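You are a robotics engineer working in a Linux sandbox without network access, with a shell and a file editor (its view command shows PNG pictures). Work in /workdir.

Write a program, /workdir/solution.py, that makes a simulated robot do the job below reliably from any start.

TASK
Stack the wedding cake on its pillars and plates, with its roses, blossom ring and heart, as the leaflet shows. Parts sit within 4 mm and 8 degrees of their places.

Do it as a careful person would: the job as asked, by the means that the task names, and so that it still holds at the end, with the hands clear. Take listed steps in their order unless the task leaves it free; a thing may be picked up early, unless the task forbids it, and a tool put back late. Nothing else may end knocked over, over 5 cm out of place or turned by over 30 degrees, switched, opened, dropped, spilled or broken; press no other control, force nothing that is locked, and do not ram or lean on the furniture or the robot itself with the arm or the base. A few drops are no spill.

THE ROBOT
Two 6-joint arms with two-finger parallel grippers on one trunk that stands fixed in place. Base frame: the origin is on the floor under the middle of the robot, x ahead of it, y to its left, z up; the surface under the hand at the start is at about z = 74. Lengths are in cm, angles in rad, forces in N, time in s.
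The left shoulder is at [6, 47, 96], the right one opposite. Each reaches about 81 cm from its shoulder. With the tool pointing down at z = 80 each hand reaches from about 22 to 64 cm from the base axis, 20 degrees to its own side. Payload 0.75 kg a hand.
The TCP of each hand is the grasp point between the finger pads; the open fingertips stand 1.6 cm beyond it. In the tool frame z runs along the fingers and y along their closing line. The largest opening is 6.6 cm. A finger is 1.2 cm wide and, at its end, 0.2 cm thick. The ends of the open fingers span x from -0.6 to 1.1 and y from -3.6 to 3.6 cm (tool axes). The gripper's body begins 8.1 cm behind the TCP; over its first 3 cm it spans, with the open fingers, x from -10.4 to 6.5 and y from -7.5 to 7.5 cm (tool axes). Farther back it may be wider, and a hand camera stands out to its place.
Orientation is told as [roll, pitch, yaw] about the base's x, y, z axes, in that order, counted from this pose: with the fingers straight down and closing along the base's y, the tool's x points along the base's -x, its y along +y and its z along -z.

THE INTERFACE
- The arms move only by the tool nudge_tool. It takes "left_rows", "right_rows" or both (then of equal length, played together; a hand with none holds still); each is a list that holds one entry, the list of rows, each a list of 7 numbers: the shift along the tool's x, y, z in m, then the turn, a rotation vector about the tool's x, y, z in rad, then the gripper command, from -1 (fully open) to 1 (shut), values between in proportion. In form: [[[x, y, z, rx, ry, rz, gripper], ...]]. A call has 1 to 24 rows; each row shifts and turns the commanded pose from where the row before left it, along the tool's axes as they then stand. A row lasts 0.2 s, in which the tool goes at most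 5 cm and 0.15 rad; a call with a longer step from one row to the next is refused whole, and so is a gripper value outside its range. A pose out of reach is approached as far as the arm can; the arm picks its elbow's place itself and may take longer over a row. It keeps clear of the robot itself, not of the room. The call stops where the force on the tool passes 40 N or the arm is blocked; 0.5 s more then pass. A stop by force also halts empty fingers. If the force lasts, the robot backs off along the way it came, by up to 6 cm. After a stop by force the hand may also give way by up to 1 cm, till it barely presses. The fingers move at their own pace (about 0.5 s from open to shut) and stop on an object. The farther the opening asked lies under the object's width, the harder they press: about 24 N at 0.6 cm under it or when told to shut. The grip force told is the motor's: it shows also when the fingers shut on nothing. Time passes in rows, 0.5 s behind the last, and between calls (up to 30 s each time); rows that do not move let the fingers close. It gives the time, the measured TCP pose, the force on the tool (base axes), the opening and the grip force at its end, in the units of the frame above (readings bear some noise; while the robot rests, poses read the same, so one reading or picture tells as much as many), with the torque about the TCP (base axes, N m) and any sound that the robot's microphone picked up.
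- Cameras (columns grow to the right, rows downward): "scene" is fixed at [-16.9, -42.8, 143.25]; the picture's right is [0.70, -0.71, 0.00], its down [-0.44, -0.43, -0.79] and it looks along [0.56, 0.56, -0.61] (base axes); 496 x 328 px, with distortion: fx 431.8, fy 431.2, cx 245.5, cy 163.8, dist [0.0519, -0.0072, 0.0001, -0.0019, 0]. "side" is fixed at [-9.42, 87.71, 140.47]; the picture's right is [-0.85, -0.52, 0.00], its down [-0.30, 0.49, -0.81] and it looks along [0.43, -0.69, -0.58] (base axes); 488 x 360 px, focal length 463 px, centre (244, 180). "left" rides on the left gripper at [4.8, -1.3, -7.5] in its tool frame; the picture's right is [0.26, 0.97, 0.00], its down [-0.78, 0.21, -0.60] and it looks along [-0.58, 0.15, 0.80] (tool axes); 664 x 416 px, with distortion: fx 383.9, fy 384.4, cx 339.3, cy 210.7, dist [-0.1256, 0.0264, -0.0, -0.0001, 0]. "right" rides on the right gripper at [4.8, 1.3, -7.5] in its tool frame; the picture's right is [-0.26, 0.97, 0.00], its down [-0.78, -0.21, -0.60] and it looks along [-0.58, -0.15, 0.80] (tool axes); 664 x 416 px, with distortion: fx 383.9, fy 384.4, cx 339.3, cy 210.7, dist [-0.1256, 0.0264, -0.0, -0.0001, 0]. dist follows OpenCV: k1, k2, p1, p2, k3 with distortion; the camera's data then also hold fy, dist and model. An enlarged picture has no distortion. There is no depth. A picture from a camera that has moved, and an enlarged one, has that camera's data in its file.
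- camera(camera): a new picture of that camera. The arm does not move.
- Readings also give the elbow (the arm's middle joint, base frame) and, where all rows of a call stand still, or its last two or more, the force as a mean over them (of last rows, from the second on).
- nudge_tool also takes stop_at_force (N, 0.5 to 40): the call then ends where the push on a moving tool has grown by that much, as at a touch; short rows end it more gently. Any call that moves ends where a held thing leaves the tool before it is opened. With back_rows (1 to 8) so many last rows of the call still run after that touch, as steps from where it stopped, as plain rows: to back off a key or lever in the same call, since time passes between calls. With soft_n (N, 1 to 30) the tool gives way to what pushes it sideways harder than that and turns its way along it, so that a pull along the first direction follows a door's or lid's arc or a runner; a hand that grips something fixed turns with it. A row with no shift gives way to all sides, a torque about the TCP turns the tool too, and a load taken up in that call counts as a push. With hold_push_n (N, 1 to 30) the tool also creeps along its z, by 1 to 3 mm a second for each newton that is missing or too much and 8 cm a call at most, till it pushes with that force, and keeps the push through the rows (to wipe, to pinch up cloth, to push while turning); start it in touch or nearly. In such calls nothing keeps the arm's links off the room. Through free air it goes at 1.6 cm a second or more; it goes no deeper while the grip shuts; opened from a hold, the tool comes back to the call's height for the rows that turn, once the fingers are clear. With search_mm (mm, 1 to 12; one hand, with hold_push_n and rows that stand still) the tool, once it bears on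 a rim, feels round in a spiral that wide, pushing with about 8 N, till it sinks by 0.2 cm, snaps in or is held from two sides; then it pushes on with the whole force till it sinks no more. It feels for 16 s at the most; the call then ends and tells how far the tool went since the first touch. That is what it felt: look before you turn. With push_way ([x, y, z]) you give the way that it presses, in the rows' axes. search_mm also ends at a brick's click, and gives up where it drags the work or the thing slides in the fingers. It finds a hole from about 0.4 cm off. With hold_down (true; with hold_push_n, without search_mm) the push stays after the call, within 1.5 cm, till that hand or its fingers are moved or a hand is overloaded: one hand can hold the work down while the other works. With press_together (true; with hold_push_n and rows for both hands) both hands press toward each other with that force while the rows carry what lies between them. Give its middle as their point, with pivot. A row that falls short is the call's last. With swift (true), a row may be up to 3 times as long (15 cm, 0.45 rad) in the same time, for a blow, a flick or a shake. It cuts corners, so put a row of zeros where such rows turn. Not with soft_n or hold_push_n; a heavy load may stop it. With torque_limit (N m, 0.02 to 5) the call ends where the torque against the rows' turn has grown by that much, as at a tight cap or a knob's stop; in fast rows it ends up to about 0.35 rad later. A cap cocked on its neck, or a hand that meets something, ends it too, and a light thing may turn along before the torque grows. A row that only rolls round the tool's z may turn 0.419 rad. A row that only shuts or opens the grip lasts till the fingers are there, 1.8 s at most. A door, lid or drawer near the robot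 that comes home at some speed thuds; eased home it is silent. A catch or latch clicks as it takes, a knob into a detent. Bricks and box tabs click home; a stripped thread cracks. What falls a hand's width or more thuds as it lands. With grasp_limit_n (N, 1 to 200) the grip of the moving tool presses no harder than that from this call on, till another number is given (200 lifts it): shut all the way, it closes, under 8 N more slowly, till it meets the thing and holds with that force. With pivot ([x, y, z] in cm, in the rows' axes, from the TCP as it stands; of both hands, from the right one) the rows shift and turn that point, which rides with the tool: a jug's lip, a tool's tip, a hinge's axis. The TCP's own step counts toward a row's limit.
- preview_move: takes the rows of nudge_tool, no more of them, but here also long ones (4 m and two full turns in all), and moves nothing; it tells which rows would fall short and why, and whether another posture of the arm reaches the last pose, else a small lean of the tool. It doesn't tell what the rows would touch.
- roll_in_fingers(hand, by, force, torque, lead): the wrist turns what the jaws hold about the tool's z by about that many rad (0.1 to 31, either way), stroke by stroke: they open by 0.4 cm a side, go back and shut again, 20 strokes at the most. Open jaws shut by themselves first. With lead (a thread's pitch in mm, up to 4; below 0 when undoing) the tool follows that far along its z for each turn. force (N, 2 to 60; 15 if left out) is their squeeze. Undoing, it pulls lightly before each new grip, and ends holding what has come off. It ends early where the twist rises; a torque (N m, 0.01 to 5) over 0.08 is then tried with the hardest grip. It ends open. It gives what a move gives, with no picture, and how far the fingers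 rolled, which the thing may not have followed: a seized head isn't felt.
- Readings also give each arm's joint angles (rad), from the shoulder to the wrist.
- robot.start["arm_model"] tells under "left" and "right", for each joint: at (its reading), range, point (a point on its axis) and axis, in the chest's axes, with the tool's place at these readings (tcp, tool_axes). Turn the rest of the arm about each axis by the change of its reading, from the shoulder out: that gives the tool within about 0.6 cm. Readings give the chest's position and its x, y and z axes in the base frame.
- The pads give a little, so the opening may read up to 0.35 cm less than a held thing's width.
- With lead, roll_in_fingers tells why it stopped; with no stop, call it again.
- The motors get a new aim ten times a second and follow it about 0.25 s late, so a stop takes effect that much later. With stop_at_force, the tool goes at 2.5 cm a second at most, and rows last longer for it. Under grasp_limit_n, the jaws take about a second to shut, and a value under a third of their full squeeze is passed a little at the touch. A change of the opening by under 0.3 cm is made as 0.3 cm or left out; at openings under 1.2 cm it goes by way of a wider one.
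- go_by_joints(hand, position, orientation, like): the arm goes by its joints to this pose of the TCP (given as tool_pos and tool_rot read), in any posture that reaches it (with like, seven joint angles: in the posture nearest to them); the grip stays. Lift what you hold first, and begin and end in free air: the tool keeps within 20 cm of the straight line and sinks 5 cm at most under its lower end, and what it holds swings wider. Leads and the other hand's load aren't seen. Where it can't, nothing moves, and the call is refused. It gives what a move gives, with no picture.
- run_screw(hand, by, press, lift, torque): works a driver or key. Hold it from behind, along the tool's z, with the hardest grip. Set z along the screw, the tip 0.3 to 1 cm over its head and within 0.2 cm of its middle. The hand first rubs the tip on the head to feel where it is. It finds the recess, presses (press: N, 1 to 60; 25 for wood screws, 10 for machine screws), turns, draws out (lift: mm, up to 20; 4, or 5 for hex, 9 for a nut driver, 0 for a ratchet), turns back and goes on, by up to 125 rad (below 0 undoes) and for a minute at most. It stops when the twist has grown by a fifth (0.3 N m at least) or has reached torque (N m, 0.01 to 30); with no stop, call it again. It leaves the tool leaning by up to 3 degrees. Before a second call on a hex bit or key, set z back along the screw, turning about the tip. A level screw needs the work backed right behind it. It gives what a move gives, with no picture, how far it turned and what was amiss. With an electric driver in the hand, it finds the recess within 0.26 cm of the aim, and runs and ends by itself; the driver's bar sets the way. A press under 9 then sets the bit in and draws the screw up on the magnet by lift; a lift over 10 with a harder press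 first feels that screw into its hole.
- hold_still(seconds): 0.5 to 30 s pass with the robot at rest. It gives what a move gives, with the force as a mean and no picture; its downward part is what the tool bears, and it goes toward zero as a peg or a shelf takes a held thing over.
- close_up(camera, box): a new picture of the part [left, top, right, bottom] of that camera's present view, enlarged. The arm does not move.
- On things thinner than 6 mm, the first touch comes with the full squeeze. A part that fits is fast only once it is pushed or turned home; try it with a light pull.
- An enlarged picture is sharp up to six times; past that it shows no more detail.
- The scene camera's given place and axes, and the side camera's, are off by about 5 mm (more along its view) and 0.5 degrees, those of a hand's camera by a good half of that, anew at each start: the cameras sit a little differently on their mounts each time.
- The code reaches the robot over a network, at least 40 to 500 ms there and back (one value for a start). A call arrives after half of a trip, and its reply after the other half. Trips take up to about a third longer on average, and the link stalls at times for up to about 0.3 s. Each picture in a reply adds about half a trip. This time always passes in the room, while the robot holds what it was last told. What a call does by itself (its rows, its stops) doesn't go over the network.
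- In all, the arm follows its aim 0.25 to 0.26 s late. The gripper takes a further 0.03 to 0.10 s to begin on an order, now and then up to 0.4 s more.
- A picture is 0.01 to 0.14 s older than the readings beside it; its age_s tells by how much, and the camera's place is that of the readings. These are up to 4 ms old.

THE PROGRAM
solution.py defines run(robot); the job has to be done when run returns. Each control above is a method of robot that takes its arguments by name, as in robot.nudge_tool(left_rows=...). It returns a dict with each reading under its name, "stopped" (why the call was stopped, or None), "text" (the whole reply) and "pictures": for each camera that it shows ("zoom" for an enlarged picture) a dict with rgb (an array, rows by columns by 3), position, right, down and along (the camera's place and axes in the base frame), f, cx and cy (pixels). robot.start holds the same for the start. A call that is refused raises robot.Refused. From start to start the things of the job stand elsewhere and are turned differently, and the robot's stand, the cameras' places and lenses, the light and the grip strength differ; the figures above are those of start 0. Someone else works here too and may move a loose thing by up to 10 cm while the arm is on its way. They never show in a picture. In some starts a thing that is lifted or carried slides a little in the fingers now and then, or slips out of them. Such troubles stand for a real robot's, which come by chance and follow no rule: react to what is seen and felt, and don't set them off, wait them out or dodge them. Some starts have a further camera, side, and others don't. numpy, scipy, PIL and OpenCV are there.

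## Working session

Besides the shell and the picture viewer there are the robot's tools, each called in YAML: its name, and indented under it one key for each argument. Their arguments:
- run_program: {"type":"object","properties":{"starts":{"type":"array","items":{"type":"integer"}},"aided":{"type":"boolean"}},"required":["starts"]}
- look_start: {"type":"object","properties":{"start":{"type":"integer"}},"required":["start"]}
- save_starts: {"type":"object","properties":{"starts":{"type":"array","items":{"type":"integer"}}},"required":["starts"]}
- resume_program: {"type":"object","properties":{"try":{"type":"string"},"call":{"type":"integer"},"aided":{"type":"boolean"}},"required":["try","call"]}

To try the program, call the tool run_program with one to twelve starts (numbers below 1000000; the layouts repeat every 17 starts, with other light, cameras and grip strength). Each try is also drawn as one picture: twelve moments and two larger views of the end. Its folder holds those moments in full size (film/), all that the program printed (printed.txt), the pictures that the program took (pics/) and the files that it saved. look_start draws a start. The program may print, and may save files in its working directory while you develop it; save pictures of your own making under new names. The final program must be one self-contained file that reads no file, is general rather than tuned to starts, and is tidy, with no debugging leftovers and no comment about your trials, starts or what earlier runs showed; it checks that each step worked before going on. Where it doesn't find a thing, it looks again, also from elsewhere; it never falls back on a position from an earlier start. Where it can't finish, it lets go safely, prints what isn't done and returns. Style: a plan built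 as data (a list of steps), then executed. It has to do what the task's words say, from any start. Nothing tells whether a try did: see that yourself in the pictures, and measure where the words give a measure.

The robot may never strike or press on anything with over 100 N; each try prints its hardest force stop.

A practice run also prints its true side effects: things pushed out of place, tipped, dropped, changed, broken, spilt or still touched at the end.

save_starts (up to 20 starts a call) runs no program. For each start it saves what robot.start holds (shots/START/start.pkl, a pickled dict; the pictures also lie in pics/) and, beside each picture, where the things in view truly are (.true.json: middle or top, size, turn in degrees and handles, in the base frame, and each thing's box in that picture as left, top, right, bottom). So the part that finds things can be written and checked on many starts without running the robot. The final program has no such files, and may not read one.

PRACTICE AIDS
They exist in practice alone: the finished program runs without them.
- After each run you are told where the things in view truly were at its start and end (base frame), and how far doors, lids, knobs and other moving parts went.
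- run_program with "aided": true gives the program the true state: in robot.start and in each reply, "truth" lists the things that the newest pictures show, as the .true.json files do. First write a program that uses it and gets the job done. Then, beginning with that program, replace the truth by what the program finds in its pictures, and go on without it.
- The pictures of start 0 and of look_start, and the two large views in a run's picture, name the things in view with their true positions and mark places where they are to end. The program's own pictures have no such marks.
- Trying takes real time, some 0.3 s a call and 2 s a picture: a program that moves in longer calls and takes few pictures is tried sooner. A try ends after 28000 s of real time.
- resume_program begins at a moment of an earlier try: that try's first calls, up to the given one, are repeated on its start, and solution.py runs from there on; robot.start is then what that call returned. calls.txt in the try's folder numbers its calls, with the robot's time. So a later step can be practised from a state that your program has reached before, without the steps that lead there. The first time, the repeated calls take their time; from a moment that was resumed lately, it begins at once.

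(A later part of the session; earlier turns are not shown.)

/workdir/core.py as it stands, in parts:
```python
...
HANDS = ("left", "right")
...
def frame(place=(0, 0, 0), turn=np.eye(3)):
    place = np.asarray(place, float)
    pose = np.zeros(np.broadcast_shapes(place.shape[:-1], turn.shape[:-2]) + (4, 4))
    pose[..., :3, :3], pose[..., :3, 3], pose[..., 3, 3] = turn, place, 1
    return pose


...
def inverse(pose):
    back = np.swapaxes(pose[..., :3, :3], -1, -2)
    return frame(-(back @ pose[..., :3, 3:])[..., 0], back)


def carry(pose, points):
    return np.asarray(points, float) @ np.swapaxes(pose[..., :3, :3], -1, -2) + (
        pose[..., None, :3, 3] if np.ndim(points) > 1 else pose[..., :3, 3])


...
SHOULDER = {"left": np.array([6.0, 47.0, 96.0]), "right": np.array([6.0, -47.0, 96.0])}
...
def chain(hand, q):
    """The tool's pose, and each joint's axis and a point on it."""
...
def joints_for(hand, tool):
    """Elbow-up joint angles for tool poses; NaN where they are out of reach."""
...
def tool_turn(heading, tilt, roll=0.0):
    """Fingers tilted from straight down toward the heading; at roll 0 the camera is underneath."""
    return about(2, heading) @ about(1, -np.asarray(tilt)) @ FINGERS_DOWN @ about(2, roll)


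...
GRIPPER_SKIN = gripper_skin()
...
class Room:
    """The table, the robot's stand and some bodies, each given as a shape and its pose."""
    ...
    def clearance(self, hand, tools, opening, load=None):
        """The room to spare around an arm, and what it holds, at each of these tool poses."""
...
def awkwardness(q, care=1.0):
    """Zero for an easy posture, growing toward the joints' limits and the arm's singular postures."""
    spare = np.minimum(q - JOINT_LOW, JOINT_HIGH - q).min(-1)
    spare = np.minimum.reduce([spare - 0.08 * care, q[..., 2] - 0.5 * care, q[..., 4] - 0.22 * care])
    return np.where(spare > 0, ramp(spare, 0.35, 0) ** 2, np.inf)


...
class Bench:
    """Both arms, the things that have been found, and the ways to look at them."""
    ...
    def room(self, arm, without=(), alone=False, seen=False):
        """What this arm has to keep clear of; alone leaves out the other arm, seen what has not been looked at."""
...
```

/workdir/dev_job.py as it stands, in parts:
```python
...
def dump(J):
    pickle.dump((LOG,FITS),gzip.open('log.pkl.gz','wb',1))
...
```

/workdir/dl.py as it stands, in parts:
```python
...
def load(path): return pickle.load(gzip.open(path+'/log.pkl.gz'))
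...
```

```bash
cd /workdir; ls runs | tail -30; cat t37.py t40.py t39.py; cat dl.py
```

```text
014_start6
015_start0
015_start6
016_start0
016_start6
017_start0
018_start10
018_start2
018_start3
018_start4
018_start5
018_start7
018_start9
019_start1
019_start10
019_start2
019_start3
019_start4
019_start5
019_start7
019_start9
020_start18
020_start25
020_start27
020_start28
020_start29
020_start30
020_start31
020_start32
020_start33
from dl import *
path=sys.argv[1];L=load(path)[0];a,b=map(int,sys.argv[2:4]);h=sys.argv[4]
for k in range(a,b):
    n,kw,r=L[k]
    if h+'_rows' in kw:
        rows=np.array(kw[h+'_rows'][0]);print(k,len(rows),'sum',rows[:,:3].sum(0)*100,'t %.1f'%r['t'],np.array(r[h+'_tool_pos']),'F',r[h+'_force'],'q',np.array(r[h+'_joint angles']),{x:y for x,y in r.items() if x not in L[1][2] or x=='stopped' and y})
from dl import *
import glob
for path in sorted(sum((glob.glob(a) for a in sys.argv[1:]),[])):
    L=load(path)[0];n=0
    for k,(name,kw,r) in enumerate(L):
        for x,y in r.items():
            if x=='heard' or 'reach' in x or (x not in L[1][2] and x not in('pictures','arm_model') and 'allow a turn' not in x and k and name=='nudge_tool'):
                n+=1
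                if n<5:
                    h=x.split()[0];print(path[5:],k,x[:24],str(y)[:110],*( (np.array(r[h+'_tool_pos']),np.array(r[h+'_joint angles'])) if h in HANDS else ()))
    if n>=5: print('   ...',n)
from dl import *
path=sys.argv[1];L=load(path)[0];ks=[k for k in range(int(sys.argv[2]),int(sys.argv[3])) if L[k][0]=='close_up'];print(ks)
ims=[cv2.putText(cv2.resize(np.array(Image.open(picfile(path,L,k)).convert('RGB')),None,fx=0.55,fy=0.55,interpolation=cv2.INTER_AREA),str(k),(4,18),0,0.6,(255,0,0),2) for k in ks]
grid(ims[:16],cols=4)
import pickle,time,sys,os
from PIL import Image
import core
from core import *
np.set_printoptions(precision=2,suppress=True,linewidth=200)
class Replay:
        s.L=pickle.load(open(path+'/log.pkl','rb'));s.start=s.L[0][2];s.k=0
    def __getattr__(s,n):
        def f(**k):
            s.k+=1
            if s.k>=len(s.L): raise EOFError
            assert s.L[s.k][0]==n,(s.k,n,s.L[s.k][0]);return s.L[s.k][2]
        return f
def rawviews(path):
    R=Replay(path);B=Bench(R);V=[]
    for n,k,r in R.L[1:]:
        if n=='close_up':
            a=B.arms[k['camera']];p=r['pictures']['zoom'];a.q=joints_for(a.hand,camera_pose(p)@inverse(a.calibration.given_mount))
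            if a.balance is None: a.balance=white_balance(p['rgb'])
            V.append(View(a.hand,p,{h:e.posture() for h,e in B.arms.items()},a.balance))
        else:
            for a in B.arms.values():
                a.read(r)
                if a.hand+'_rows' in k: a.slack=Slack()
    return B,V,R.start.get('truth')
def draw(view,things,scene=(),z=1,box=None,fingers=False,gamma=1):
    im=(255*(view.image/255)**gamma).astype(np.uint8);x0=y0=0
    if box is not None: x0,y0,x1,y1=[int(b) for b in box];x0=max(x0,0);y0=max(y0,0);im=im[y0:y1,x0:x1]
    im=cv2.resize(im,None,fx=z,fy=z,interpolation=cv2.INTER_CUBIC if z>=1 else cv2.INTER_AREA)
    sc=list(dict.fromkeys([*scene,*things]))
    for t in list(things)+(view.grippers if fingers else []):
        ln=view.outline(t,sc)
        for p in ln.pixels:
            cv2.circle(im,tuple(np.round(((p-[x0,y0]+0.5)*z-0.5)*16).astype(int).tolist()),10,(255,0,0) if t.holder is None else (0,255,255),-1,cv2.LINE_AA,4)
    return im
def grid(ims,out='view/a.png',cols=3):
    H=max(i.shape[0] for i in ims);W=max(i.shape[1] for i in ims);M=np.zeros((H*((len(ims)+cols-1)//cols),W*cols,3),np.uint8)
    for k,i in enumerate(ims): M[k//cols*H:k//cols*H+i.shape[0],k%cols*W:k%cols*W+i.shape[1]]=i
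    Image.fromarray(M).save(out)
def truthpose(t):
    kind={'bot':'bottom','pin':'pink','red':'red','lon':'long','lar':'large','mid':'middle','sho':'short'}[t['name'][:3]]
    return kind,np.array(t['centre']),t
def calib(path):
    B,V,T=rawviews(path);F=[spot_cake(v) for v in V[:-16]];k=[i for i,f in enumerate(F) if f][0]
    B.cake=cake=Thing('bottom',F[k][0]).expect(spread([3,3,0.01],[0.001,0.001,0.1]));B.things=[cake];U={h:[] for h in HANDS}
    for h in HANDS:
        X=[]
        for v in [v for v in V[k+1:] if v.hand==h][:-8]:
            v.refresh();f=spot_cake(v)
            if f: X.append((v,*f[1:]));U[h].append(v)
        calibrate_on_marks(X,cake);fit(U[h],[cake],loose=[cake] if h=='left' else [],calibrate=True,slide=0.9,reach=(0.4,0.3,0.2))
    C=U['left']+U['right'];fit(C,[cake],loose=[cake],calibrate=True)
    S=[v for h in HANDS for v in [v for v in V if v.hand==h][-8:]]
    for v in V: v.refresh()
    return B,C,S,T,k
import gzip,json
def _ts(s,d): s.__dict__.update(d);s.shape=SHAPES[s.kind]
Thing.__setstate__=_ts
def load(path): return pickle.load(gzip.open(path+'/log.pkl.gz'))
def picfile(path,LOG,call):
    F=sorted((f for f in os.listdir(path+'/pics') if f.endswith('_zoom.png')),key=lambda f:int(f.split('_')[0]))
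    return f'{path}/pics/'+F[sum(n=='close_up' for n,_,_ in LOG[:call])]
def getfit(path,k,L=None):
    LOG,FITS=L or load(path);views,things,scene,loose,kw=pickle.loads(FITS[k][1])
    for v in views:
        rgb=np.array(Image.open(picfile(path,LOG,v.call)).convert('RGB'))
        v.image=cv2.convertScaleAbs(cv2.GaussianBlur(rgb.astype(np.float32),(0,0),0.8)*np.float32(v.balance/np.min(v.balance)))
    return views,things,scene,loose,kw
def showfit(path,ks,z=0.6,cols=4,pre=False,last=None,gamma=0.75):
    L=load(path);ims=[]
    for k in ks:
        views,things,scene,loose,kw=getfit(path,k,L)
        if not pre: fit(views,things,scene,loose,**kw)
        ims+=[draw(v,things,scene,z=z,gamma=gamma) for v in (views[-last:] if last else views)]
    grid(ims,cols=cols)
class Replay2:
        s.path=path;s.L=load(path)[0];s.k=0;s.start=s.L[0][2]
        for c,p in s.start['pictures'].items(): p['rgb']=np.zeros(p['rgb'],np.uint8)
    def __getattr__(s,n):
        def f(**k):
            s.k+=1
            if s.k>=len(s.L): raise EOFError
            assert s.L[s.k][0]==n,(s.k,n,s.L[s.k][0]);r=s.L[s.k][2]
            if n=='close_up': r={'pictures':{'zoom':dict(r['pictures']['zoom'],rgb=np.array(Image.open(picfile(s.path,s.L,s.k)).convert('RGB')))}}
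            return r
        return f
def state(path,k=-1,upto=None):
    """Job as it was at fit k, with the arms as read at call upto"""
    R=Replay2(path);L=load(path);J=Job(R);_,cal=pickle.load(open(path+'/survey.pkl','rb'))
    views,things,scene,loose,kw=getfit(path,k,L);fit(views,things,scene,loose,**kw)
    J.things=scene;J.cake=scene[0];J.unknown=[];J.doubt=(0.25,0.007)
    for t in scene:
        if t.seat: t.seat=([s for s in PLAN if s.name==t.seat[0]][0],t.seat[1])
    for h,a in J.arms.items():
        a.calibration,a.balance=cal[h];a.held=next((t for t in scene if t.holder==h),None)
        for n,_,r in L[0][:upto]:
            if h+'_tool_pos' in r: a.read(r)
    return J
```

```bash
cd /workdir; cat src/g_find.py
```

```text
# ---------------------------------------------------------------- finding things

CAKE_MARKS = np.vstack([[0, 0, 7.5], ring_at(CUPS, 7.1), ring_at(PEGS["bottom"], 7.0)])


def blobs(mask):
    _, _, stats, centres = cv2.connectedComponentsWithStats(
        cv2.morphologyEx(np.uint8(mask), cv2.MORPH_CLOSE, np.ones((3, 3))))
    return centres[(stats[:, 4] > 20) & (stats[:, 4] < 1500) & (stats[:, 2:4].max(1) < 60)]


def spot_cake(view):
    """Finds the bottom tier by its green sockets and gold pegs: its pose, the marks seen and their pixels."""
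    hue, tint = hue_and_tint(view.image)
    lit = view.image[..., 1] > 45
    sockets = blobs(lit & (abs(hue + 125) < 27) & (tint > 0.22))
    pixels = np.vstack([sockets, blobs(lit & (abs(hue + 62) < 25) & (tint > 0.4))])
    rays = view.rays(pixels)
    spots = (view.eye + rays * (TABLE + 7.2 - view.eye[2]) / rays[:, 2:].clip(None, -0.1))[:, :2]
    unlike = (np.arange(9)[:, None] < 5) != (np.arange(len(spots)) < len(sockets))
    best, most = None, 4.6
    for centre in spots[:len(sockets)]:
        for arm in spots[:len(sockets)] - centre:
            size, angle = np.linalg.norm(arm) / CUPS[0, 0], np.arctan2(arm[1], arm[0])
            if 0.75 < size < 1.3:
                pose = standing([*centre, TABLE], wrapped(angle, np.pi / 2))
                misses = np.linalg.norm(carry(pose, size * CAKE_MARKS)[:, None, :2] - spots, axis=-1) + 9 * unlike
                merit, seen = np.exp(-(misses.min(1) / 1.2) ** 2).sum(), misses.min(1) < 1.5
                if merit > most:
                    best, most = (pose, CAKE_MARKS[seen], pixels[misses.argmin(1)[seen]]), merit
    return best


def calibrate_on_marks(sightings, cake):
    """Roughly fits an arm's calibration and the cake's place to the marks seen in some views."""
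    first = sightings[0][0]
    calibration, start = first.postures[first.hand].calibration, cake.pose
    scale = np.r_[Calibration.SPREAD, (0.1, 0.1, 0.01) if cake.seen else (2, 2, 0.1)]

    def misses(x):
        calibration.values = x[:16] * scale[:16]
        cake.pose = standing(start[:3, 3] + [*(x * scale)[16:18], 0], yaw_of(start) + x[18] * scale[18])
        rows = [x]
        for view, points, pixels in sightings:
            view.refresh()
            miss = (view.project(carry(cake.pose, points))[0] - pixels).ravel() / 2.5
            rows.append(miss / (1 + miss ** 2 / 9) ** 0.25)
        return np.concatenate(rows)

    misses(least_squares(misses, np.r_[calibration.values / scale[:16], 0, 0, 0], ftol=1e-3).x)


def paint_layers(view, shrink):
    """For each paint but the dark one, how well each pixel of the shrunk picture suits it."""
    image = np.float32(cv2.resize(view.image, tuple(view.size // shrink), interpolation=cv2.INTER_AREA))
    (hue, tint), brightness = hue_and_tint(image), image.mean(-1)
    light = brightness / np.percentile(brightness, 90)

    def near(middle, width):
        return ramp(abs(hue - middle), width + 8, width)

    rosy = near(18, 17) * ramp(tint, 0.35, 0.55) * ramp(image[..., 0], 15, 25)
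    return np.array([ramp(tint, 0.5 - 0.13 * near(-40, 20), 0.22) * ramp(light, 0.3, 0.45),
                     near(-116, 24) * ramp(tint, 0.15, 0.3) * ramp(light, 0.1, 0.2),
                     near(-62, 11) * ramp(tint, 0.45, 0.7) * ramp(light, 0.13, 0.22),
                     rosy * ramp(image[..., 1], 12, 26), rosy * ramp(image[..., 1], 38, 22),
                     near(83, 9) * ramp(tint, 0.35, 0.55)])


class Volume:
    """How well each cell of a box suits each paint in all the views that show it."""

    def __init__(self, views, low, high, cell, known):
        self.low, self.cell = np.array(low, float), cell
        nx, ny, nz = self.size = np.ceil((np.array(high) - low) / cell).astype(int) + 1
        sources = []
        for view in views:
            mask, paints = view.open_pixels(3), paint_layers(view, 3)
            for thing in known:
                for solid in thing.shape.solids:
                    view.blot(paints[PAINTS.index("gold")] if solid.paint == "gold" else mask, thing.pose, solid, 3)
            lens = np.diag([*(view.size // 3 / view.size), 1]) @ np.array(
                [[view.focal, 0, view.centre[0] - 1], [0, view.focal, view.centre[1] - 1], [0, 0, 1]])
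            layers = np.float32(np.dstack([*(np.log(0.12 + 0.88 * paints) * mask), mask]))
            sources.append((layers, lens @ view.camera[:3, :3].T, self.low - view.eye))
        self.cells = np.zeros((nz, nx, ny, 6), np.uint8)
        for level in range(nz):
            total = np.tile(np.float32([-1.0] * 6 + [0.5]), (nx, ny, 1))
            for layers, lens, corner in sources:
                mapping = lens @ np.c_[[0, cell, 0], [cell, 0, 0], corner + level * cell * UP]
                total += cv2.warpPerspective(layers, mapping, (ny, nx), flags=cv2.INTER_LINEAR | cv2.WARP_INVERSE_MAP)
            self.cells[level] = 255 * np.exp(total[..., :6] / total[..., 6:])

    def at(self, points, paints):
        x, y, z = (((points[..., k] - self.low[k]) / self.cell + 0.5).astype(int).clip(0, self.size[k] - 1)
                   for k in range(3))
        return self.cells[z, x, y, paints] / np.float32(255)


def turns(tilts, count, span=2 * np.pi, first=0.0, spin=0.0):
    return [about(2, first + span * k / count) @ about(1, np.radians(tilt)) @ about(2, spin)
            for tilt in tilts for k in range(count)]


UPRIGHT, ASKEW = [np.eye(3)], turns([0], 13, 0.65, -0.3)
PILLAR_RESTS = [UPRIGHT, turns([90], 18, np.pi), turns([78, 66], 24), turns([52, 35], 16)]
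ROSE_RESTS = [UPRIGHT, turns([56], 16), turns([110], 12), turns([180], 1)]
RESTS = {"long": PILLAR_RESTS, "short": PILLAR_RESTS, "pink": ROSE_RESTS, "red": ROSE_RESTS,
         "ring": [UPRIGHT], "heart": [turns([0], 16, np.pi), turns([95], 24, spin=np.pi / 2)],
         "middle": [UPRIGHT], "top": [UPRIGHT], "large": [UPRIGHT], "small": [UPRIGHT],
         "bottom": [UPRIGHT],
         "left tray": [ASKEW], "right tray": [ASKEW], "leaflet": [ASKEW]}
LARGE, SMALL = ("middle", "top", "large", "small"), ("ring", "red", "pink", "heart", "long", "short")
TRAYS, PLAIN_EDGES = ("left tray", "right tray"), ("bottom", *LARGE, "long", "short")
PARTS = (*LARGE, "ring", "heart", *["red"] * 2, *["pink", "long", "short"] * 4)
USUAL = {  # the edge score and the colour merit of a true find, and how far the edges are trusted
    "middle": (0.68, 0.45, 0.8), "top": (0.58, 0.5, 0.8), "large": (0.58, 0.4, 0.8), "small": (0.6, 0.4, 0.8),
    "ring": (0.6, 0.4, 0.7), "red": (0.25, 0.36, 0.4), "pink": (0.22, 0.38, 0.4), "heart": (0.34, 0.18, 0.85),
    "long": (0.6, 0.4, 0.85), "short": (0.62, 0.4, 0.85)}
PLAIN_COLOUR = {"ring": lathe([(1.45, 1.25), (1.45, 1.45)], "green"),
                **{kind: Shape([SHAPES[kind].solids[0],
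                                lathe([(radius, ICING[kind] - 0.3), (radius, ICING[kind] - 0.1)], "white", step=0.6)])
                   for kind, radius in (("middle", 5.7), ("top", 3.7))}}


def template(kind, turn, top):
    """Points just inside and just outside the sides of a shape that is turned so, their paints and weights.

    They are counted from the shape's lowest point, which is given too.
    """
    shape = SHAPES[kind]
    edges, corners = PLAIN_COLOUR.get(kind, shape).edges, shape.corners @ turn.T
    foot = corners[corners[:, 2] < corners[:, 2].min() + 0.05].mean(0)
    points, outward = edges[:, :3] @ turn.T - foot, unit(edges[:, 6:9] + edges[:, 9:12]) @ turn.T * [1, 1, 0]
    keep = np.flatnonzero((np.linalg.norm(outward, axis=1) > 0.6) & (points[:, 2] < top))
    keep = keep[np.unique(np.c_[np.round(points[keep] / (0.3 + 0.1 * shape.radius)), edges[keep, 13]],
                          axis=0, return_index=True)[1]]
    points, outward, paints = points[keep], unit(outward[keep]), edges[keep, 13].astype(int)
    weights = np.bincount(paints)[paints] ** -0.4
    depth = np.where(np.bincount(paints)[paints] > len(paints) / 3, 0.45, 0.25)[:, None]
    return points - depth * outward, points + 0.6 * outward, paints, weights / weights.sum(), foot


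def proposals(volume, kind, floor, count):
    """The likeliest resting poses of this kind of thing, each with its merit."""
    shape, found = SHAPES[kind], []
    stride = 1 if shape.radius < 9 else 2
    x, y = np.meshgrid(*(volume.low[k] + volume.cell * np.arange(0, volume.size[k], stride) for k in (0, 1)))
    ground = np.c_[x.ravel(), y.ravel(), floor(np.c_[x.ravel(), y.ravel()])]
    for family in RESTS[kind]:
        merits, poses = [], []
        for turn in family:
            inner, outer, paints, weights, foot = template(kind, turn, volume.size[2] * volume.cell)
            main = np.flatnonzero(paints == np.bincount(paints).argmax())
            feet = ground
            for probe in np.array_split(main[np.linspace(0, len(main) - 1, 7).astype(int)], [2]):
                feet = feet[volume.at(feet[:, None] + inner[probe], paints[probe]).mean(1) > 0.22]
            merits.append((volume.at(feet[:, None] + inner, paints) - 0.8 * volume.at(feet[:, None] + outer, paints))
                          @ weights)
            best = np.argsort(-merits[-1])[:60 * count]
            merits[-1] = merits[-1][best]
            poses.append(frame(feet[best] - foot, turn))
        merits, poses = np.concatenate(merits), np.concatenate(poses)
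        middles = carry(poses, shape.centre)
        for _ in range(count):
            if len(merits) and merits.max() > 0.08:
                best = merits.argmax()
                found.append((merits[best], poses[best]))
                merits[np.linalg.norm(middles - middles[best], axis=1) < 0.5 * shape.radius] = 0
    return found


def floor_under(things):
    """A function that gives the height of the table, or of the tray or cake on it, at level places."""
    def floor(places):
        heights = np.full(len(places), TABLE)
        for thing in things:
            local = carry(inverse(thing.pose), np.c_[places, np.zeros(len(places))])[:, :2]
            if "tray" in thing.kind:
                heights[(abs(local) < TRAY_HALF).all(1)] = TRAY_TOP
            elif thing.kind == "bottom":
                for radius, top in ((11.2, 1.0), (8.8, ICING["bottom"])):
                    heights[np.linalg.norm(local, axis=1) < radius] = TABLE + top
        return heights

    return floor


def views_of(thing, views, scene, count):
    """The views that show most of a thing."""
    shown = np.array([(line.weights * line.scale).sum() for line in (view.outline(thing, scene) for view in views)])
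    return [views[k] for k in np.argsort(-shown)[:count] if shown[k] > 0]


def resting(thing, floor):
    """Sets what is expected of a thing that rests about where it was seen: level on the floor, if it nearly is."""
    x, y, z = thing.place
    height = floor(thing.place[None, :2])[0]
    if lean_of(thing.pose) < 0.06 and abs(z - height) < 0.35:
        return thing.expect(spread([0.6, 0.6, 0.04], [0.01, 0.01, 0.3]), standing([x, y, height], yaw_of(thing.pose)))
    return thing.expect(spread([0.6, 0.6, 0.4], 0.2))


def overlap(one, two):
    """How deep two things reach into each other."""
    between = np.linalg.norm(one.middle - two.middle)
    if between > one.shape.radius + two.shape.radius:
        return 0.0
    depths = [-a.shape.distance(carry(inverse(a.pose) @ b.pose, np.vstack([b.shape.skin, b.shape.centres])), 0.1).min()
              for a, b in ((one, two), (two, one))]
    return max(2.2 - between, *depths)


def turn_to_fit(views, thing, scene, count):
    """Tries a thing with a square pattern at so many turns about its axis, and keeps the one that fits best."""
    guesses = thing.pose @ standing((0, 0, 0), wrapped(np.arange(count) * np.pi / 2 / count, np.pi / 2))
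    fit_from(guesses, views, thing, scene, spread(0.3, 0.1), reach=(0.4, 0.2, 0.12))


def candidates(volume, views, known, kind, count):
    """Things of this kind where the colours suggest them, fitted to the pictures' edges."""
    found = []
    for merit, pose in proposals(volume, kind, floor_under(known), count):
        level = lean_of(pose) < 0.01 and kind not in LARGE
        thing = Thing(kind, pose).expect(spread([0.6, 0.6, 0.15], [0.02, 0.02, 0.3]) if level else spread(0.5, 0.15))
        if any(overlap(thing, other) > 0.9 for other in known):
            continue
        some = views_of(thing, views, known, 8)
        if len(some) > 1:
            fit(some, [thing], known, [thing], reach=(0.5, 0.3, 0.2, 0.12) if kind in SMALL else (0.9, 0.5, 0.3), steady=True)
            if kind not in SMALL and thing.score > 0.15:
                turn_to_fit(some, thing, known, 1 if kind == "top" else 7)
            thing.merit = merit * min(len(some) / 5, 1)
            found.append(thing)
    return found


def likeness(thing):
    """About 1 for a thing whose edges and colours are there, and less for one that only seems so."""
    score, merit, trust = USUAL[thing.kind]
    return (thing.score / score) ** trust * min(thing.merit / merit, 1.2) ** (1.1 - trust)


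def shows(views, part, scene):
    """Whether a part that has just been fitted to these views is really there."""
    score, merit, trust = USUAL[part.kind]
    return part.score > (0.3 + 0.4 * trust) * score and colour_share(views, part, scene) > min(merit, 0.38)


def find_parts(views, known, wanted, box, least):
    """Finds what it can of the wanted kinds of parts in a box, the large ones first; and the near misses."""
    found, doubtful, wanted = [], [], list(wanted)
    for kinds, extra, needed in ((LARGE, 2, 0.8), (LARGE, 4, least), (SMALL, 2, 0.85), (SMALL, 5, least)):
        kinds, scene = [kind for kind in kinds if kind in wanted], known + found
        if kinds:
            volume = Volume(views, *box, 0.3, [thing for thing in scene if "tray" not in thing.kind])
            pool = [t for kind in kinds for t in candidates(volume, views, scene, kind, wanted.count(kind) + extra)]
            for thing in sorted(pool, key=likeness, reverse=True):
                if thing.kind in wanted and all(overlap(thing, other) < 0.6 for other in found):
                    if likeness(thing) > needed:
                        found.append(thing)
                        wanted.remove(thing.kind)
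                    elif likeness(thing) > 0.35 and all(overlap(thing, other) < 0.3 for other in doubtful):
                        doubtful.append(thing)
    return found, [thing for thing in doubtful if thing.kind in wanted][:len(wanted) + 1]
```

```bash
cd /workdir; python t40.py 'runs/020*' 'runs/019*' 'runs/018*' | cut -c1-330; grep -n "PICK small" -A22 runs/020_start29/notes.txt | cut -c1-220 | head -60
```

```text
019_start4 380 stopped in row 9 (left h the held thing left the tool; the commanded pose is now the measured one
020_start25 631 heard thud, thud, thud, thud
020_start29 585 left hand out of reach,  row 1 (row 1: the arm would meet the robot's body; short by 0.3 cm and 0.0 rad) [23.03 53.22 80.23] [-0.55  0.    0.    2.64  0.29  0.66 -2.39]
020_start29 620 left hand out of reach,  row 2 (row 2: the arm would meet the robot's body; short by 0.4 cm and 0.0 rad) [23.02 53.23 80.36] [-0.54 -0.01  0.    2.63  0.27  0.67 -2.38]
020_start29 655 left hand out of reach,  row 2 (row 2: the arm would meet the robot's body; short by 0.3 cm and 0.0 rad) [22.79 53.48 80.58] [-0.55 -0.02  0.    2.64  0.26  0.67 -2.37]
020_start29 684 left hand out of reach,  row 1 (row 1: the arm would meet the robot's body; short by 1.9 cm and 0.017 rad) [20.89 53.36 82.52] [-0.55 -0.14  0.    2.66  0.17  0.78 -2.26]
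   ... 39
020_start32 381 stopped in row 9 (left h the held thing left the tool; the commanded pose is now the measured one
325:577 PICK small left [23.56 52.3  74.87] lean 0 tilt 15  spot 0 gap 1.6
326-582    fit#106 1 sma 0.67/17 moved [-2.   -0.24 -0.12  0.18  0.03 -0.19] slack [ 0.12  0.01  0.69 -0.02 -0.01  0.  ]
327-583      glide [-1.   -0.49  0.1  -0.32  1.2  -0.35]
328-585      settle 3 [-0.93  0.81  1.49]
329-586      glide [  1.25  -5.81 -20.82  -0.05   0.01  -0.18]
330-587   shut 0.0
331-589      glide [  0.2   -5.22 -19.51   0.56   0.3    0.29]
332-589 TROUBLE a part (small) is not where it should be [23.56 52.3  74.87]  ['execute', 'advance', 'pick']
333-611    fit#107 7 bot 0.45/69 lef 0.61/139 rig 0.44/12 rin 0.71/68 moved [-0.65 -0.66  0.6  -0.25 -0.05  0.12] slack [ 3.59  0.71  1.2   0.   -0.33  0.49]
334-611 FOUND [('heart', array([24.95, -1.71, 74.94]), 1), ('small', array([23.56, 52.31, 74.87]), 0)] missing []
335:611 PICK small left [23.56 52.31 74.87] lean 0 tilt 15  spot 0 gap 1.6
336-615    fit#108 1 sma 0.68/16 moved [-2.1  -0.21 -0.07  0.18 -0.01  2.38] slack [ 0.12  0.01  0.42 -0.02 -0.   -0.01]
337-616      glide [ 3.41 -2.42 -7.48 -0.38 -0.19 -0.  ]
338-620      settle 5 [-0.97  0.86  2.61]
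339-621      glide [  1.37  -5.7  -21.76  -0.12  -0.13   0.03]
340-622   shut 0.0
341-624      glide [ -5.18  -3.73 -17.19   1.46   0.53   0.02]
342-624 TROUBLE a part (small) is not where it should be [23.56 52.31 74.87]  ['execute', 'advance', 'pick']
343-645    fit#109 7 bot 0.44/101 lef 0.60/132 rig 0.54/19 rin 0.63/69 moved [-0.65 -0.66  0.6  -0.25 -0.05  0.12] slack [ 3.92  0.61  1.29 -0.05 -0.13 -0.41]
344-645 FOUND [('heart', array([24.95, -1.71, 74.94]), 1), ('small', array([23.56, 52.33, 74.86]), 0)] missing []
345:645 PICK small left [23.56 52.33 74.86] lean 0 tilt 15  spot 0 gap 1.6
346-648    fit#110 1 sma 0.65/17 moved [-2.   -0.21 -0.11  0.11 -0.03  0.94] slack [ 0.12  0.01  0.64 -0.01 -0.   -0.  ]
347-649      glide [ 11.42  -2.45 -14.35  -0.75  -1.29  -0.66]
348-655      settle 7 [-3.12  3.1   5.04]
349-656      glide [  3.64  -7.87 -24.27  -0.52  -0.35  -0.17]
350-657   shut 0.0
351-659      glide [-15.84  -4.51 -18.36   2.3    2.05  -0.36]
352-659 TROUBLE a part (small) is not where it should be [23.56 52.33 74.86]  ['execute', 'advance', 'pick']
353-678    fit#111 7 bot 0.42/60 lef 0.69/126 rig 0.33/6 rin 0.67/82 moved [-0.65 -0.66  0.6  -0.25 -0.05  0.12] slack [ 1.88  0.81  0.37 -0.1  -0.23  0.66]
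354-678 FOUND [('heart', array([24.95, -1.71, 74.94]), 1), ('small', array([23.51, 52.33, 74.83]), 0)] missing []
355:678 PICK small left [23.51 52.33 74.83] lean 0 tilt 15  spot 0 gap 1.6
356-682    fit#112 1 sma 0.66/18 moved [-1.8  -0.46 -0.01  0.07  0.04 -0.02] slack [ 0.1   0.03  0.07 -0.01 -0.01  0.  ]
357-683      glide [ 20.97   1.77 -20.47  -1.2   -2.75  -0.96]
358-689      settle 7 [-14.93   4.49  18.85]
359-690      glide [ 17.96  -6.94 -40.3   -1.61  -2.49  -1.33]
360-691   shut 0.0
361-693      glide [-13.26  -2.36 -31.     3.2    2.05  -3.62]
362-693 TROUBLE a part (small) is not where it should be [23.51 52.33 74.83]  ['execute', 'advance', 'pick']
363-713    fit#113 7 bot 0.38/85 lef 0.73/115 rig 0.42/5 lar 0.68/6 mid 0.33/4 rin 0.66/81 moved [-0.65 -0.66  0.6  -0.25 -0.05  0.12] slack [ 2.23  1.34  0.7  -0.31 -0.19  0.67]
364-713 FOUND [('heart', array([24.95, -1.71, 74.94]), 1), ('small', array([23.49, 52.35, 74.79]), 0)] missing []
365:713 PICK small left [23.49 52.35 74.79] lean 0 tilt 15  spot 0 gap 1.6
366-717    fit#114 1 sma 0.66/15 moved [-1.2  -0.96 -0.02 -0.04 -0.07 -1.21] slack [0.07 0.06 0.13 0.01 0.   0.  ]
367-718      glide [ 39.58  19.41 -68.16   3.57  -6.28   0.54]
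368-724      settle 7 [-41.48 -18.63  75.62]
369-726      glide [  40.34   14.69 -101.32    5.32   -6.55   -0.42]
370-727   shut 0.0
371-729      glide [  1.17  23.39 -53.9   10.42  -4.6  -11.24]
372-729 TROUBLE a part (small) is not where it should be [23.49 52.35 74.79]  ['execute', 'advance', 'pick']
373-731 STOP stopped in row 4 (left hand): the force on the tool passed its limit at 52 N (the readings are from after the stop); the commanded pose is now the measured one None t: 1565.5
374-left_tool_pos: [50.44, 52.13, 76.92]
375-left_tool_rot: [-0.427, -0.171, 0.784]
376-left_force: [-12.5, -4.4, 5.8]
377-left_ft_torque: [0.28, -0.08, 0.04]
378-left_gripper_width: 3.0
379-left_gripper_force: 0.1
380-732 TROUBLE the left arm was stopped: stopped in row 4 (left hand): the force on the tool passed its limit at 52 N (the readings are from after the stop); the commanded pose is now the measured one ['execute', 'recov
381-734 STOP stopped in row 2 (left hand): the force on the tool passed its limit at 48 N (the readings are from after the stop); the commanded pose is now the measured one None t: 1569.9
382-left_tool_pos: [50.57, 52.07, 76.93]
383-left_tool_rot: [-0.423, -0.271, 0.749]
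384-left_force: [-7.0, -2.3, 3.8]
```

```bash
cd /workdir; cat mk.sh; cat > dev_prev.py <<'EOF'


# ---- dev
import pickle
def run(robot):
    B=Bench(robot);rng=np.random.default_rng(1);room=Room([]);out=[]
    for hand in HANDS:
        arm=B.arms[hand];n=0
        while n<(450 if hand=='left' else 150):
            r,a=rng.uniform(13,30),rng.uniform(-1.3,1.3);z=rng.uniform(76,84) if rng.random()<0.6 else rng.uniform(84,105)
            tool=frame([*(SHOULDER[hand][:2]+r*np.array([np.cos(a),np.sin(a)])),z],tool_turn(rng.uniform(0,6.28),rng.uniform(0,1.0),rng.choice([0,np.pi,0,np.pi,rng.uniform(0,6.28)])))
            q=joints_for(hand,tool)
            if not np.isfinite(awkwardness(q)): continue
            c=room.clearance(hand,tool[None],3.0)[0]
            if c<0.04 or (c>2.4 and q[2]<2.35 and rng.random()<0.8): continue
            q0=arm.q;via=np.r_[q[0],-0.2,1.75,0,1.35,q[5]*0.5];via2=np.r_[q[0],q[1]-0.1,q[2]-0.35,q[3],q[4]+0.3,q[5]]
            path=[chain(hand,x)[0] for x in (q0,(q0+via)/2,via,(via+via2)/2,via2,(via2+q)/2,q)];rows=[]
            for p0,p1 in zip(path,path[1:]):
                m=inverse(p0)@p1;rows.append([*(m[:3,3]/100),*Rotation.from_matrix(m[:3,:3]).as_rotvec(),0.1])
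            try: rep=robot.preview_move(**{hand+'_rows':[np.array(rows).tolist()]})
            except robot.Refused as e: print(e);n+=1;continue
            if n<3: print(rep['text'])
            out.append((hand,tool,q,c,rep['text']));n+=1
    pickle.dump(out,open('prev.pkl','wb'))
EOF
sh mk.sh dev_prev.py
```

```text
cat src/*.py > core.py
cat core.py "$@" > solution.py
```

run_program:
  starts: [29]

```text
start 29: the program ran to its end; ended at 37 s after 600 calls; force stops 0; side effects: none; picture: runs/021_start29/film.png
truly, at the start (base frame, cm): bottom cake tier middle [33.0, 20.0, 78.1], turned -90.0 degrees; pink sugar rose middle [33.3, 36.2, 76.4], turned 155.0 degrees; pink sugar rose middle [30.6, 3.7, 76.4], turned -90.0 degrees; pink sugar rose middle [28.7, 41.3, 76.4], turned -87.0 degrees; pink sugar rose middle [30.6, -1.5, 76.4], turned -90.0 degrees; red sugar rose middle [23.4, 35.9, 76.6], turned -87.0 degrees; long pillar middle [39.2, 36.6, 77.9], turned -87.0 degrees; long pillar middle [42.6, 5.5, 77.9], turned 61.0 degrees; long pillar middle [38.9, 41.8, 77.9], turned -87.0 degrees; long pillar middle [40.8, -1.5, 77.9], turned -90.0 degrees; large separator plate middle [28.2, -12.1, 76.5], turned -90.0 degrees; middle cake tier middle [41.0, 61.0, 77.9], turned -70.0 degrees; red sugar rose middle [25.0, 3.7, 76.6], turned -90.0 degrees; short pillar middle [46.7, 34.2, 74.9], turned -122.0 degrees; short pillar middle [38.2, 4.5, 77.1], turned 129.0 degrees; short pillar middle [33.9, 41.6, 77.1], turned -87.0 degrees
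truly, at the end (base frame, cm): bottom cake tier middle [33.0, 20.0, 78.1], turned -90.0 degrees; pink sugar rose middle [33.3, 36.2, 76.4], turned 155.0 degrees; pink sugar rose middle [30.6, 3.7, 76.4], turned -90.0 degrees; pink sugar rose middle [28.7, 41.3, 76.4], turned -87.0 degrees; pink sugar rose middle [30.6, -1.5, 76.4], turned -90.0 degrees; red sugar rose middle [23.4, 35.9, 76.6], turned -87.0 degrees; long pillar middle [39.2, 36.6, 77.9], turned -87.0 degrees; long pillar middle [42.6, 5.5, 77.9], turned 61.0 degrees; long pillar middle [38.9, 41.8, 77.9], turned -87.0 degrees; long pillar middle [40.8, -1.5, 77.9], turned -90.0 degrees; large separator plate middle [28.2, -12.1, 76.5], turned -90.0 degrees; middle cake tier middle [41.0, 61.0, 77.9], turned -70.0 degrees; red sugar rose middle [25.0, 3.7, 76.6], turned -90.0 degrees; short pillar middle [46.7, 34.2, 74.9], turned -122.0 degrees; short pillar middle [38.2, 4.5, 77.1], turned 129.0 degrees; short pillar middle [33.9, 41.6, 77.1], turned -87.0 degrees
every row is in reach
every row is in reach
every row is in reach
every row is in reach
every row is in reach
every row is in reach
```

```bash
cd /workdir; sh mk.sh dev_job.py; cat > t43.py <<'EOF'
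from dl import *
import collections,re
O=pickle.load(open('runs/021_start29/prev.pkl','rb'))
print(collections.Counter(re.sub(r'[\d.]+','N',o[4])[:150] for o in O).most_common(8))
bad=np.array(["body" in o[4] for o in O]);print(bad.sum())
rows=[]
for (h,tool,q,c,t),b in zip(O,bad):
    pts=GRIPPER_SKIN[:,:3]+np.outer(GRIPPER_SKIN[:,3],[0,3,0]);P=carry(tool,pts)-SHOULDER[h]
    r=np.hypot(P[:,0],P[:,1]);k=r.argmin()
    if b: print(h,tool[:3,3],'q',q,'c %.2f'%c,'rmin %.1f z %.1f'%(r[k],P[k,2]+96),pts[k],re.findall(r'row (\d).*?short by ([\d.]+)',t)[:2])
EOF
python t43.py
```

```text
[('every row is in reach', 540), ("left hand would fall short: row N (row N: the arm would meet the robot's body; short by N cm and N rad; no clear posture reaches the last pose from he", 37), ("right hand would fall short: row N (row N: the arm would meet the robot's body; short by N cm and N rad; no clear posture reaches the last pose from h", 15), ('left hand would fall short: row N, N (row N: joint N at its end (N is at the shoulder); short by N cm and N rad; another posture of the arm reaches th', 3), ('left hand would fall short: row N (row N: joint N at its end (N is at the shoulder); short by N cm and N rad; another posture of the arm reaches the l', 2), ("left hand would fall short: row N, N, N (row N: the arm can't take that pose from this posture; short by N cm and N rad; another posture of the arm re", 2), ("right hand would fall short: row N (row N: the arm can't take that pose from this posture; short by N cm and N rad; another posture of the arm reaches", 1)]
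52
left [16.98 65.13 80.72] q [-1.65  0.09  2.79  1.33  0.7  -2.73] c 1.71 rmin 10.2 z 87.6 [  2.2  -7.5 -10.5] [('6', '2.3')]
left [19.07 60.68 79.7 ] q [-1.19  0.14  2.57  0.53  0.78  0.5 ] c 0.31 rmin 12.3 z 87.4 [ 2.2  7.5 -7.5] [('6', '4.3')]
left [20.4  42.01 83.62] q [-0.34  0.05  2.63  0.57  1.07 -2.76] c 0.48 rmin 8.9 z 90.7 [-2.2 -7.5 -7.5] [('6', '1.2')]
left [16.24 55.81 90.24] q [-0.27 -0.09  2.45 -0.3   1.47  2.83] c 1.75 rmin 10.8 z 104.1 [-10.4   2.3  -9.3] [('6', '0.8')]
left [24.75 57.71 77.3 ] q [-1.16  0.56  2.38  0.82  1.08 -2.95] c 0.06 rmin 15.0 z 83.5 [-2.2 -7.5 -7.5] [('6', '2.5')]
left [16.22 62.61 80.4 ] q [-1.62  0.37  2.45  0.66  1.11  0.25] c 2.22 rmin 13.0 z 86.9 [ 2.2  7.5 -7.5] [('6', '2.2')]
left [15.   61.92 78.48] q [-1.53  0.33  2.49  0.55  0.95 -2.46] c 1.53 rmin 12.4 z 87.5 [-2.2 -7.5 -7.5] [('6', '2.9')]
left [19.46 60.67 82.59] q [-0.39  0.27  2.35 -0.42  1.2  -1.32] c 0.89 rmin 15.5 z 91.7 [-2.2 -7.5 -7.5] [('6', '0.7')]
left [14.98 61.03 78.78] q [-1.4   0.37  2.41  0.39  1.05  0.2 ] c 0.90 rmin 14.3 z 79.6 [ 1.13  2.38 -0.05] [('6', '2.8')]
left [16.06 62.79 81.45] q [-1.02 -0.12  2.68  0.02  0.59 -2.07] c 1.23 rmin 11.2 z 89.0 [-2.2 -7.5 -7.5] [('6', '1.7')]
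left [11.02 62.58 78.17] q [-1.12  0.39  2.35 -0.13  1.07 -0.08] c 2.18 rmin 14.4 z 77.4 [ 0.81 -1.64  1.6 ] [('6', '1.9')]
left [12.95 27.73 86.45] q [ 1.9   0.03  2.56 -0.78  1.14  0.55] c 1.23 rmin 13.3 z 92.2 [ 6.5 -2.3 -7.3] [('6', '0.6')]
left [17.93 64.16 78.87] q [-0.91  0.07  2.61 -0.11  0.5   2.21] c 1.44 rmin 13.6 z 86.5 [-2.2  7.5 -7.5] [('6', '2.7')]
left [14.97 62.38 77.78] q [-1.53  0.22  2.63  0.69  0.7   2.22] c 0.24 rmin 8.5 z 88.3 [-10.4   2.3  -9.3] [('6', '2.8')]
left [14.37 66.02 79.62] q [-0.77  0.07  2.67 -0.8   0.58 -0.79] c 1.30 rmin 12.2 z 88.4 [ -2.2  -7.5 -10.5] [('6', '2.0')]
left [22.25 66.69 78.13] q [-1.5   0.42  2.57  1.34  0.87 -2.94] c 1.57 rmin 15.0 z 83.4 [  2.2  -7.5 -10.5] [('6', '0.4')]
left [21.98 47.37 81.43] q [ 0.03 -0.16  2.73 -0.07  0.65  1.69] c 0.84 rmin 9.0 z 89.4 [ 0.   7.5 -7.5] [('6', '0.7')]
left [23.   47.86 79.21] q [-0.29 -0.05  2.78  0.48  0.45  1.16] c 0.06 rmin 9.0 z 89.1 [ -2.2   7.5 -10.5] [('6', '2.5')]
left [23.67 24.81 78.63] q [ 1.05  0.33  2.21 -0.29  0.84  2.58] c 0.52 rmin 22.7 z 90.6 [-10.4   2.3  -9.3] [('6', '0.9')]
left [15.26 61.98 79.89] q [-1.64  0.33  2.51  0.64  1.03  0.25] c 1.59 rmin 11.9 z 86.7 [ 2.2  7.5 -7.5] [('6', '2.8')]
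left [21.49 39.37 82.05] q [ 0.73 -0.15  2.71 -0.38  0.68 -1.01] c 0.17 rmin 9.8 z 92.8 [  2.2  -7.5 -10.5] [('6', '1.0')]
left [21.58 39.26 81.62] q [-0.31  0.16  2.69  0.85  0.94 -2.83] c 0.23 rmin 9.3 z 89.6 [-2.2 -7.5 -9. ] [('6', '1.5')]
left [12.53 65.98 80.27] q [-0.96  0.03  2.62 -0.47  0.64 -0.85] c 2.50 rmin 12.6 z 88.1 [ 2.2 -7.5 -7.5] [('6', '1.2')]
left [15.47 66.15 77.65] q [-1.72  0.3   2.67  1.2   0.71  2.94] c 0.19 rmin 11.8 z 85.0 [ -2.2  -7.5 -10.5] [('6', '2.0')]
left [12.67 64.72 82.61] q [-2.06  0.29  2.63  0.92  1.1   0.21] c 1.56 rmin 10.5 z 86.8 [ 0.   7.5 -7.5] [('6', '1.8')]
left [19.81 60.7  81.79] q [-1.12 -0.09  2.69  0.57  0.64  1.04] c 0.28 rmin 11.2 z 91.0 [ -2.2   7.5 -10.5] [('6', '2.0')]
left [22.12 50.07 81.36] q [-0.19 -0.18  2.75  0.01  0.59 -1.56] c 0.61 rmin 9.0 z 89.0 [ 0.  -7.5 -7.5] [('6', '1.3')]
left [21.37 59.6  81.31] q [-1.16  0.32  2.37  0.52  1.15 -2.83] c 0.74 rmin 15.6 z 88.2 [-2.2 -7.5 -7.5] [('6', '1.8')]
left [12.98 63.02 83.89] q [-1.54  0.19  2.39  0.35  1.22  0.29] c 2.50 rmin 15.1 z 84.7 [ 1.13  2.38 -0.05] [('6', '0.6')]
left [16.43 60.66 79.07] q [-1.03  0.34  2.36  0.11  1.07  0.08] c 0.58 rmin 15.2 z 78.2 [0.81 1.64 1.6 ] [('6', '0.6')]
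left [21.91 46.25 80.4 ] q [ 0.31 -0.07  2.73 -0.35  0.64  2.41] c 0.34 rmin 8.8 z 88.2 [-2.2  7.5 -7.5] [('6', '1.8')]
left [11.12 63.64 84.02] q [-1.19 -0.16  2.59 -0.1   0.87 -0.35] c 2.50 rmin 11.9 z 92.4 [ 6.5 -2.3 -7.3] [('6', '0.6')]
left [10.55 62.36 82.43] q [-1.3  -0.25  2.76  0.02  0.64  1.02] c 1.08 rmin 8.7 z 90.0 [ 2.2  7.5 -7.5] [('6', '2.4')]
left [16.74 62.72 77.74] q [-0.67  0.52  2.23 -0.31  1.19 -0.16] c 1.15 rmin 16.7 z 77.2 [ 0.81 -1.64  1.6 ] [('6', '2.5')]
left [11.06 62.64 77.35] q [-1.03  0.15  2.65 -0.33  0.6   2.76] c 0.07 rmin 11.0 z 89.3 [-10.4   2.3  -9.3] [('6', '4.8')]
left [21.83 61.03 88.26] q [-1.29 -0.51  2.89  1.12  0.68  1.23] c 0.05 rmin 6.8 z 102.6 [ -3.4   3.  -22. ] [('6', '1.7')]
left [30.44 50.14 85.35] q [-0.44 -0.26  2.79  1.19  0.42  1.32] c 1.15 rmin 10.4 z 90.4 [-10.4   2.3 -13. ] [('6', '0.4')]
right [ 16.07 -59.55  77.67] q [-1.22  0.28  2.53  0.35  0.83 -2.91] c 0.30 rmin 11.7 z 90.9 [-10.4   2.3  -9.3] [('6', '3.9')]
right [ 15.75 -62.76  80.28] q [-1.45  0.2   2.5   0.5   0.93 -2.76] c 2.10 rmin 13.1 z 87.8 [-2.2  7.5 -7.5] [('6', '1.8')]
right [ 21.1  -37.62  81.87] q [ 0.56 -0.12  2.65 -0.01  0.69 -0.07] c 0.52 rmin 11.9 z 89.7 [ 6.5  2.3 -7.3] [('6', '0.4')]
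right [ 21.15 -49.77  80.18] q [ 0.39  0.37  2.46 -0.48  1.12 -0.19] c 0.73 rmin 12.3 z 86.8 [ 2.2  7.5 -7.5] [('6', '0.6')]
right [ 22.65 -44.75  81.66] q [ 0.25 -0.32  2.9  -0.28  0.36  0.67] c 0.29 rmin 7.7 z 102.2 [  3.4  -3.  -22. ] [('6', '1.2')]
right [ 24.77 -62.3   76.62] q [-1.1   0.32  2.51  0.94  0.65  0.51] c 0.37 rmin 16.2 z 85.7 [  0.   -7.5 -10.5] [('6', '2.3')]
right [ 22.22 -39.97  81.47] q [-0.3   0.11  2.7   0.85  0.88 -2.75] c 0.57 rmin 9.5 z 87.2 [ 0.   7.5 -7.5] [('6', '1.4')]
right [ 25.97 -50.62  80.93] q [ 0.38  0.    2.8  -1.17  0.63  2.54] c 1.35 rmin 9.8 z 88.6 [  2.2  -7.5 -10.5] [('6', '0.4')]
right [ 20.68 -43.37  82.57] q [-0.44  0.3   2.5   0.53  1.21 -2.93] c 0.57 rmin 11.1 z 88.8 [-2.2  7.5 -7.5] [('6', '0.9')]
right [ 13.08 -61.76  77.58] q [-1.25  0.09  2.69  0.21  0.51  0.61] c 0.14 rmin 10.7 z 85.6 [ 2.2 -7.5 -7.5] [('6', '4.0')]
right [ 21.66 -39.35  82.07] q [ 0.42 -0.2   2.73  0.06  0.59 -1.11] c 0.45 rmin 9.8 z 92.5 [  2.2   7.5 -10.5] [('6', '0.7')]
right [ 13.64 -64.78  80.38] q [-0.53  0.24  2.58 -0.8   0.93 -0.35] c 0.16 rmin 11.8 z 87.4 [ 2.2  7.5 -7.5] [('6', '5.0')]
right [ 18.06 -41.71  84.95] q [ 0.82 -0.13  2.63 -0.3   1.09 -0.38] c 0.39 rmin 9.6 z 92.6 [ 2.2  7.5 -7.5] [('6', '2.9')]
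right [ 17.52 -39.33  89.84] q [ 1.26  0.08  2.47 -0.45  1.53 -0.3 ] c 0.88 rmin 11.2 z 92.4 [ 1.57  3.36 -2.25] [('6', '0.7')]
right [ 15.87 -63.71  85.2 ] q [-0.62  0.1   2.4  -0.43  1.19  2.71] c 2.50 rmin 14.9 z 92.5 [-2.2 -7.5 -7.5] [('6', '0.9')]
```

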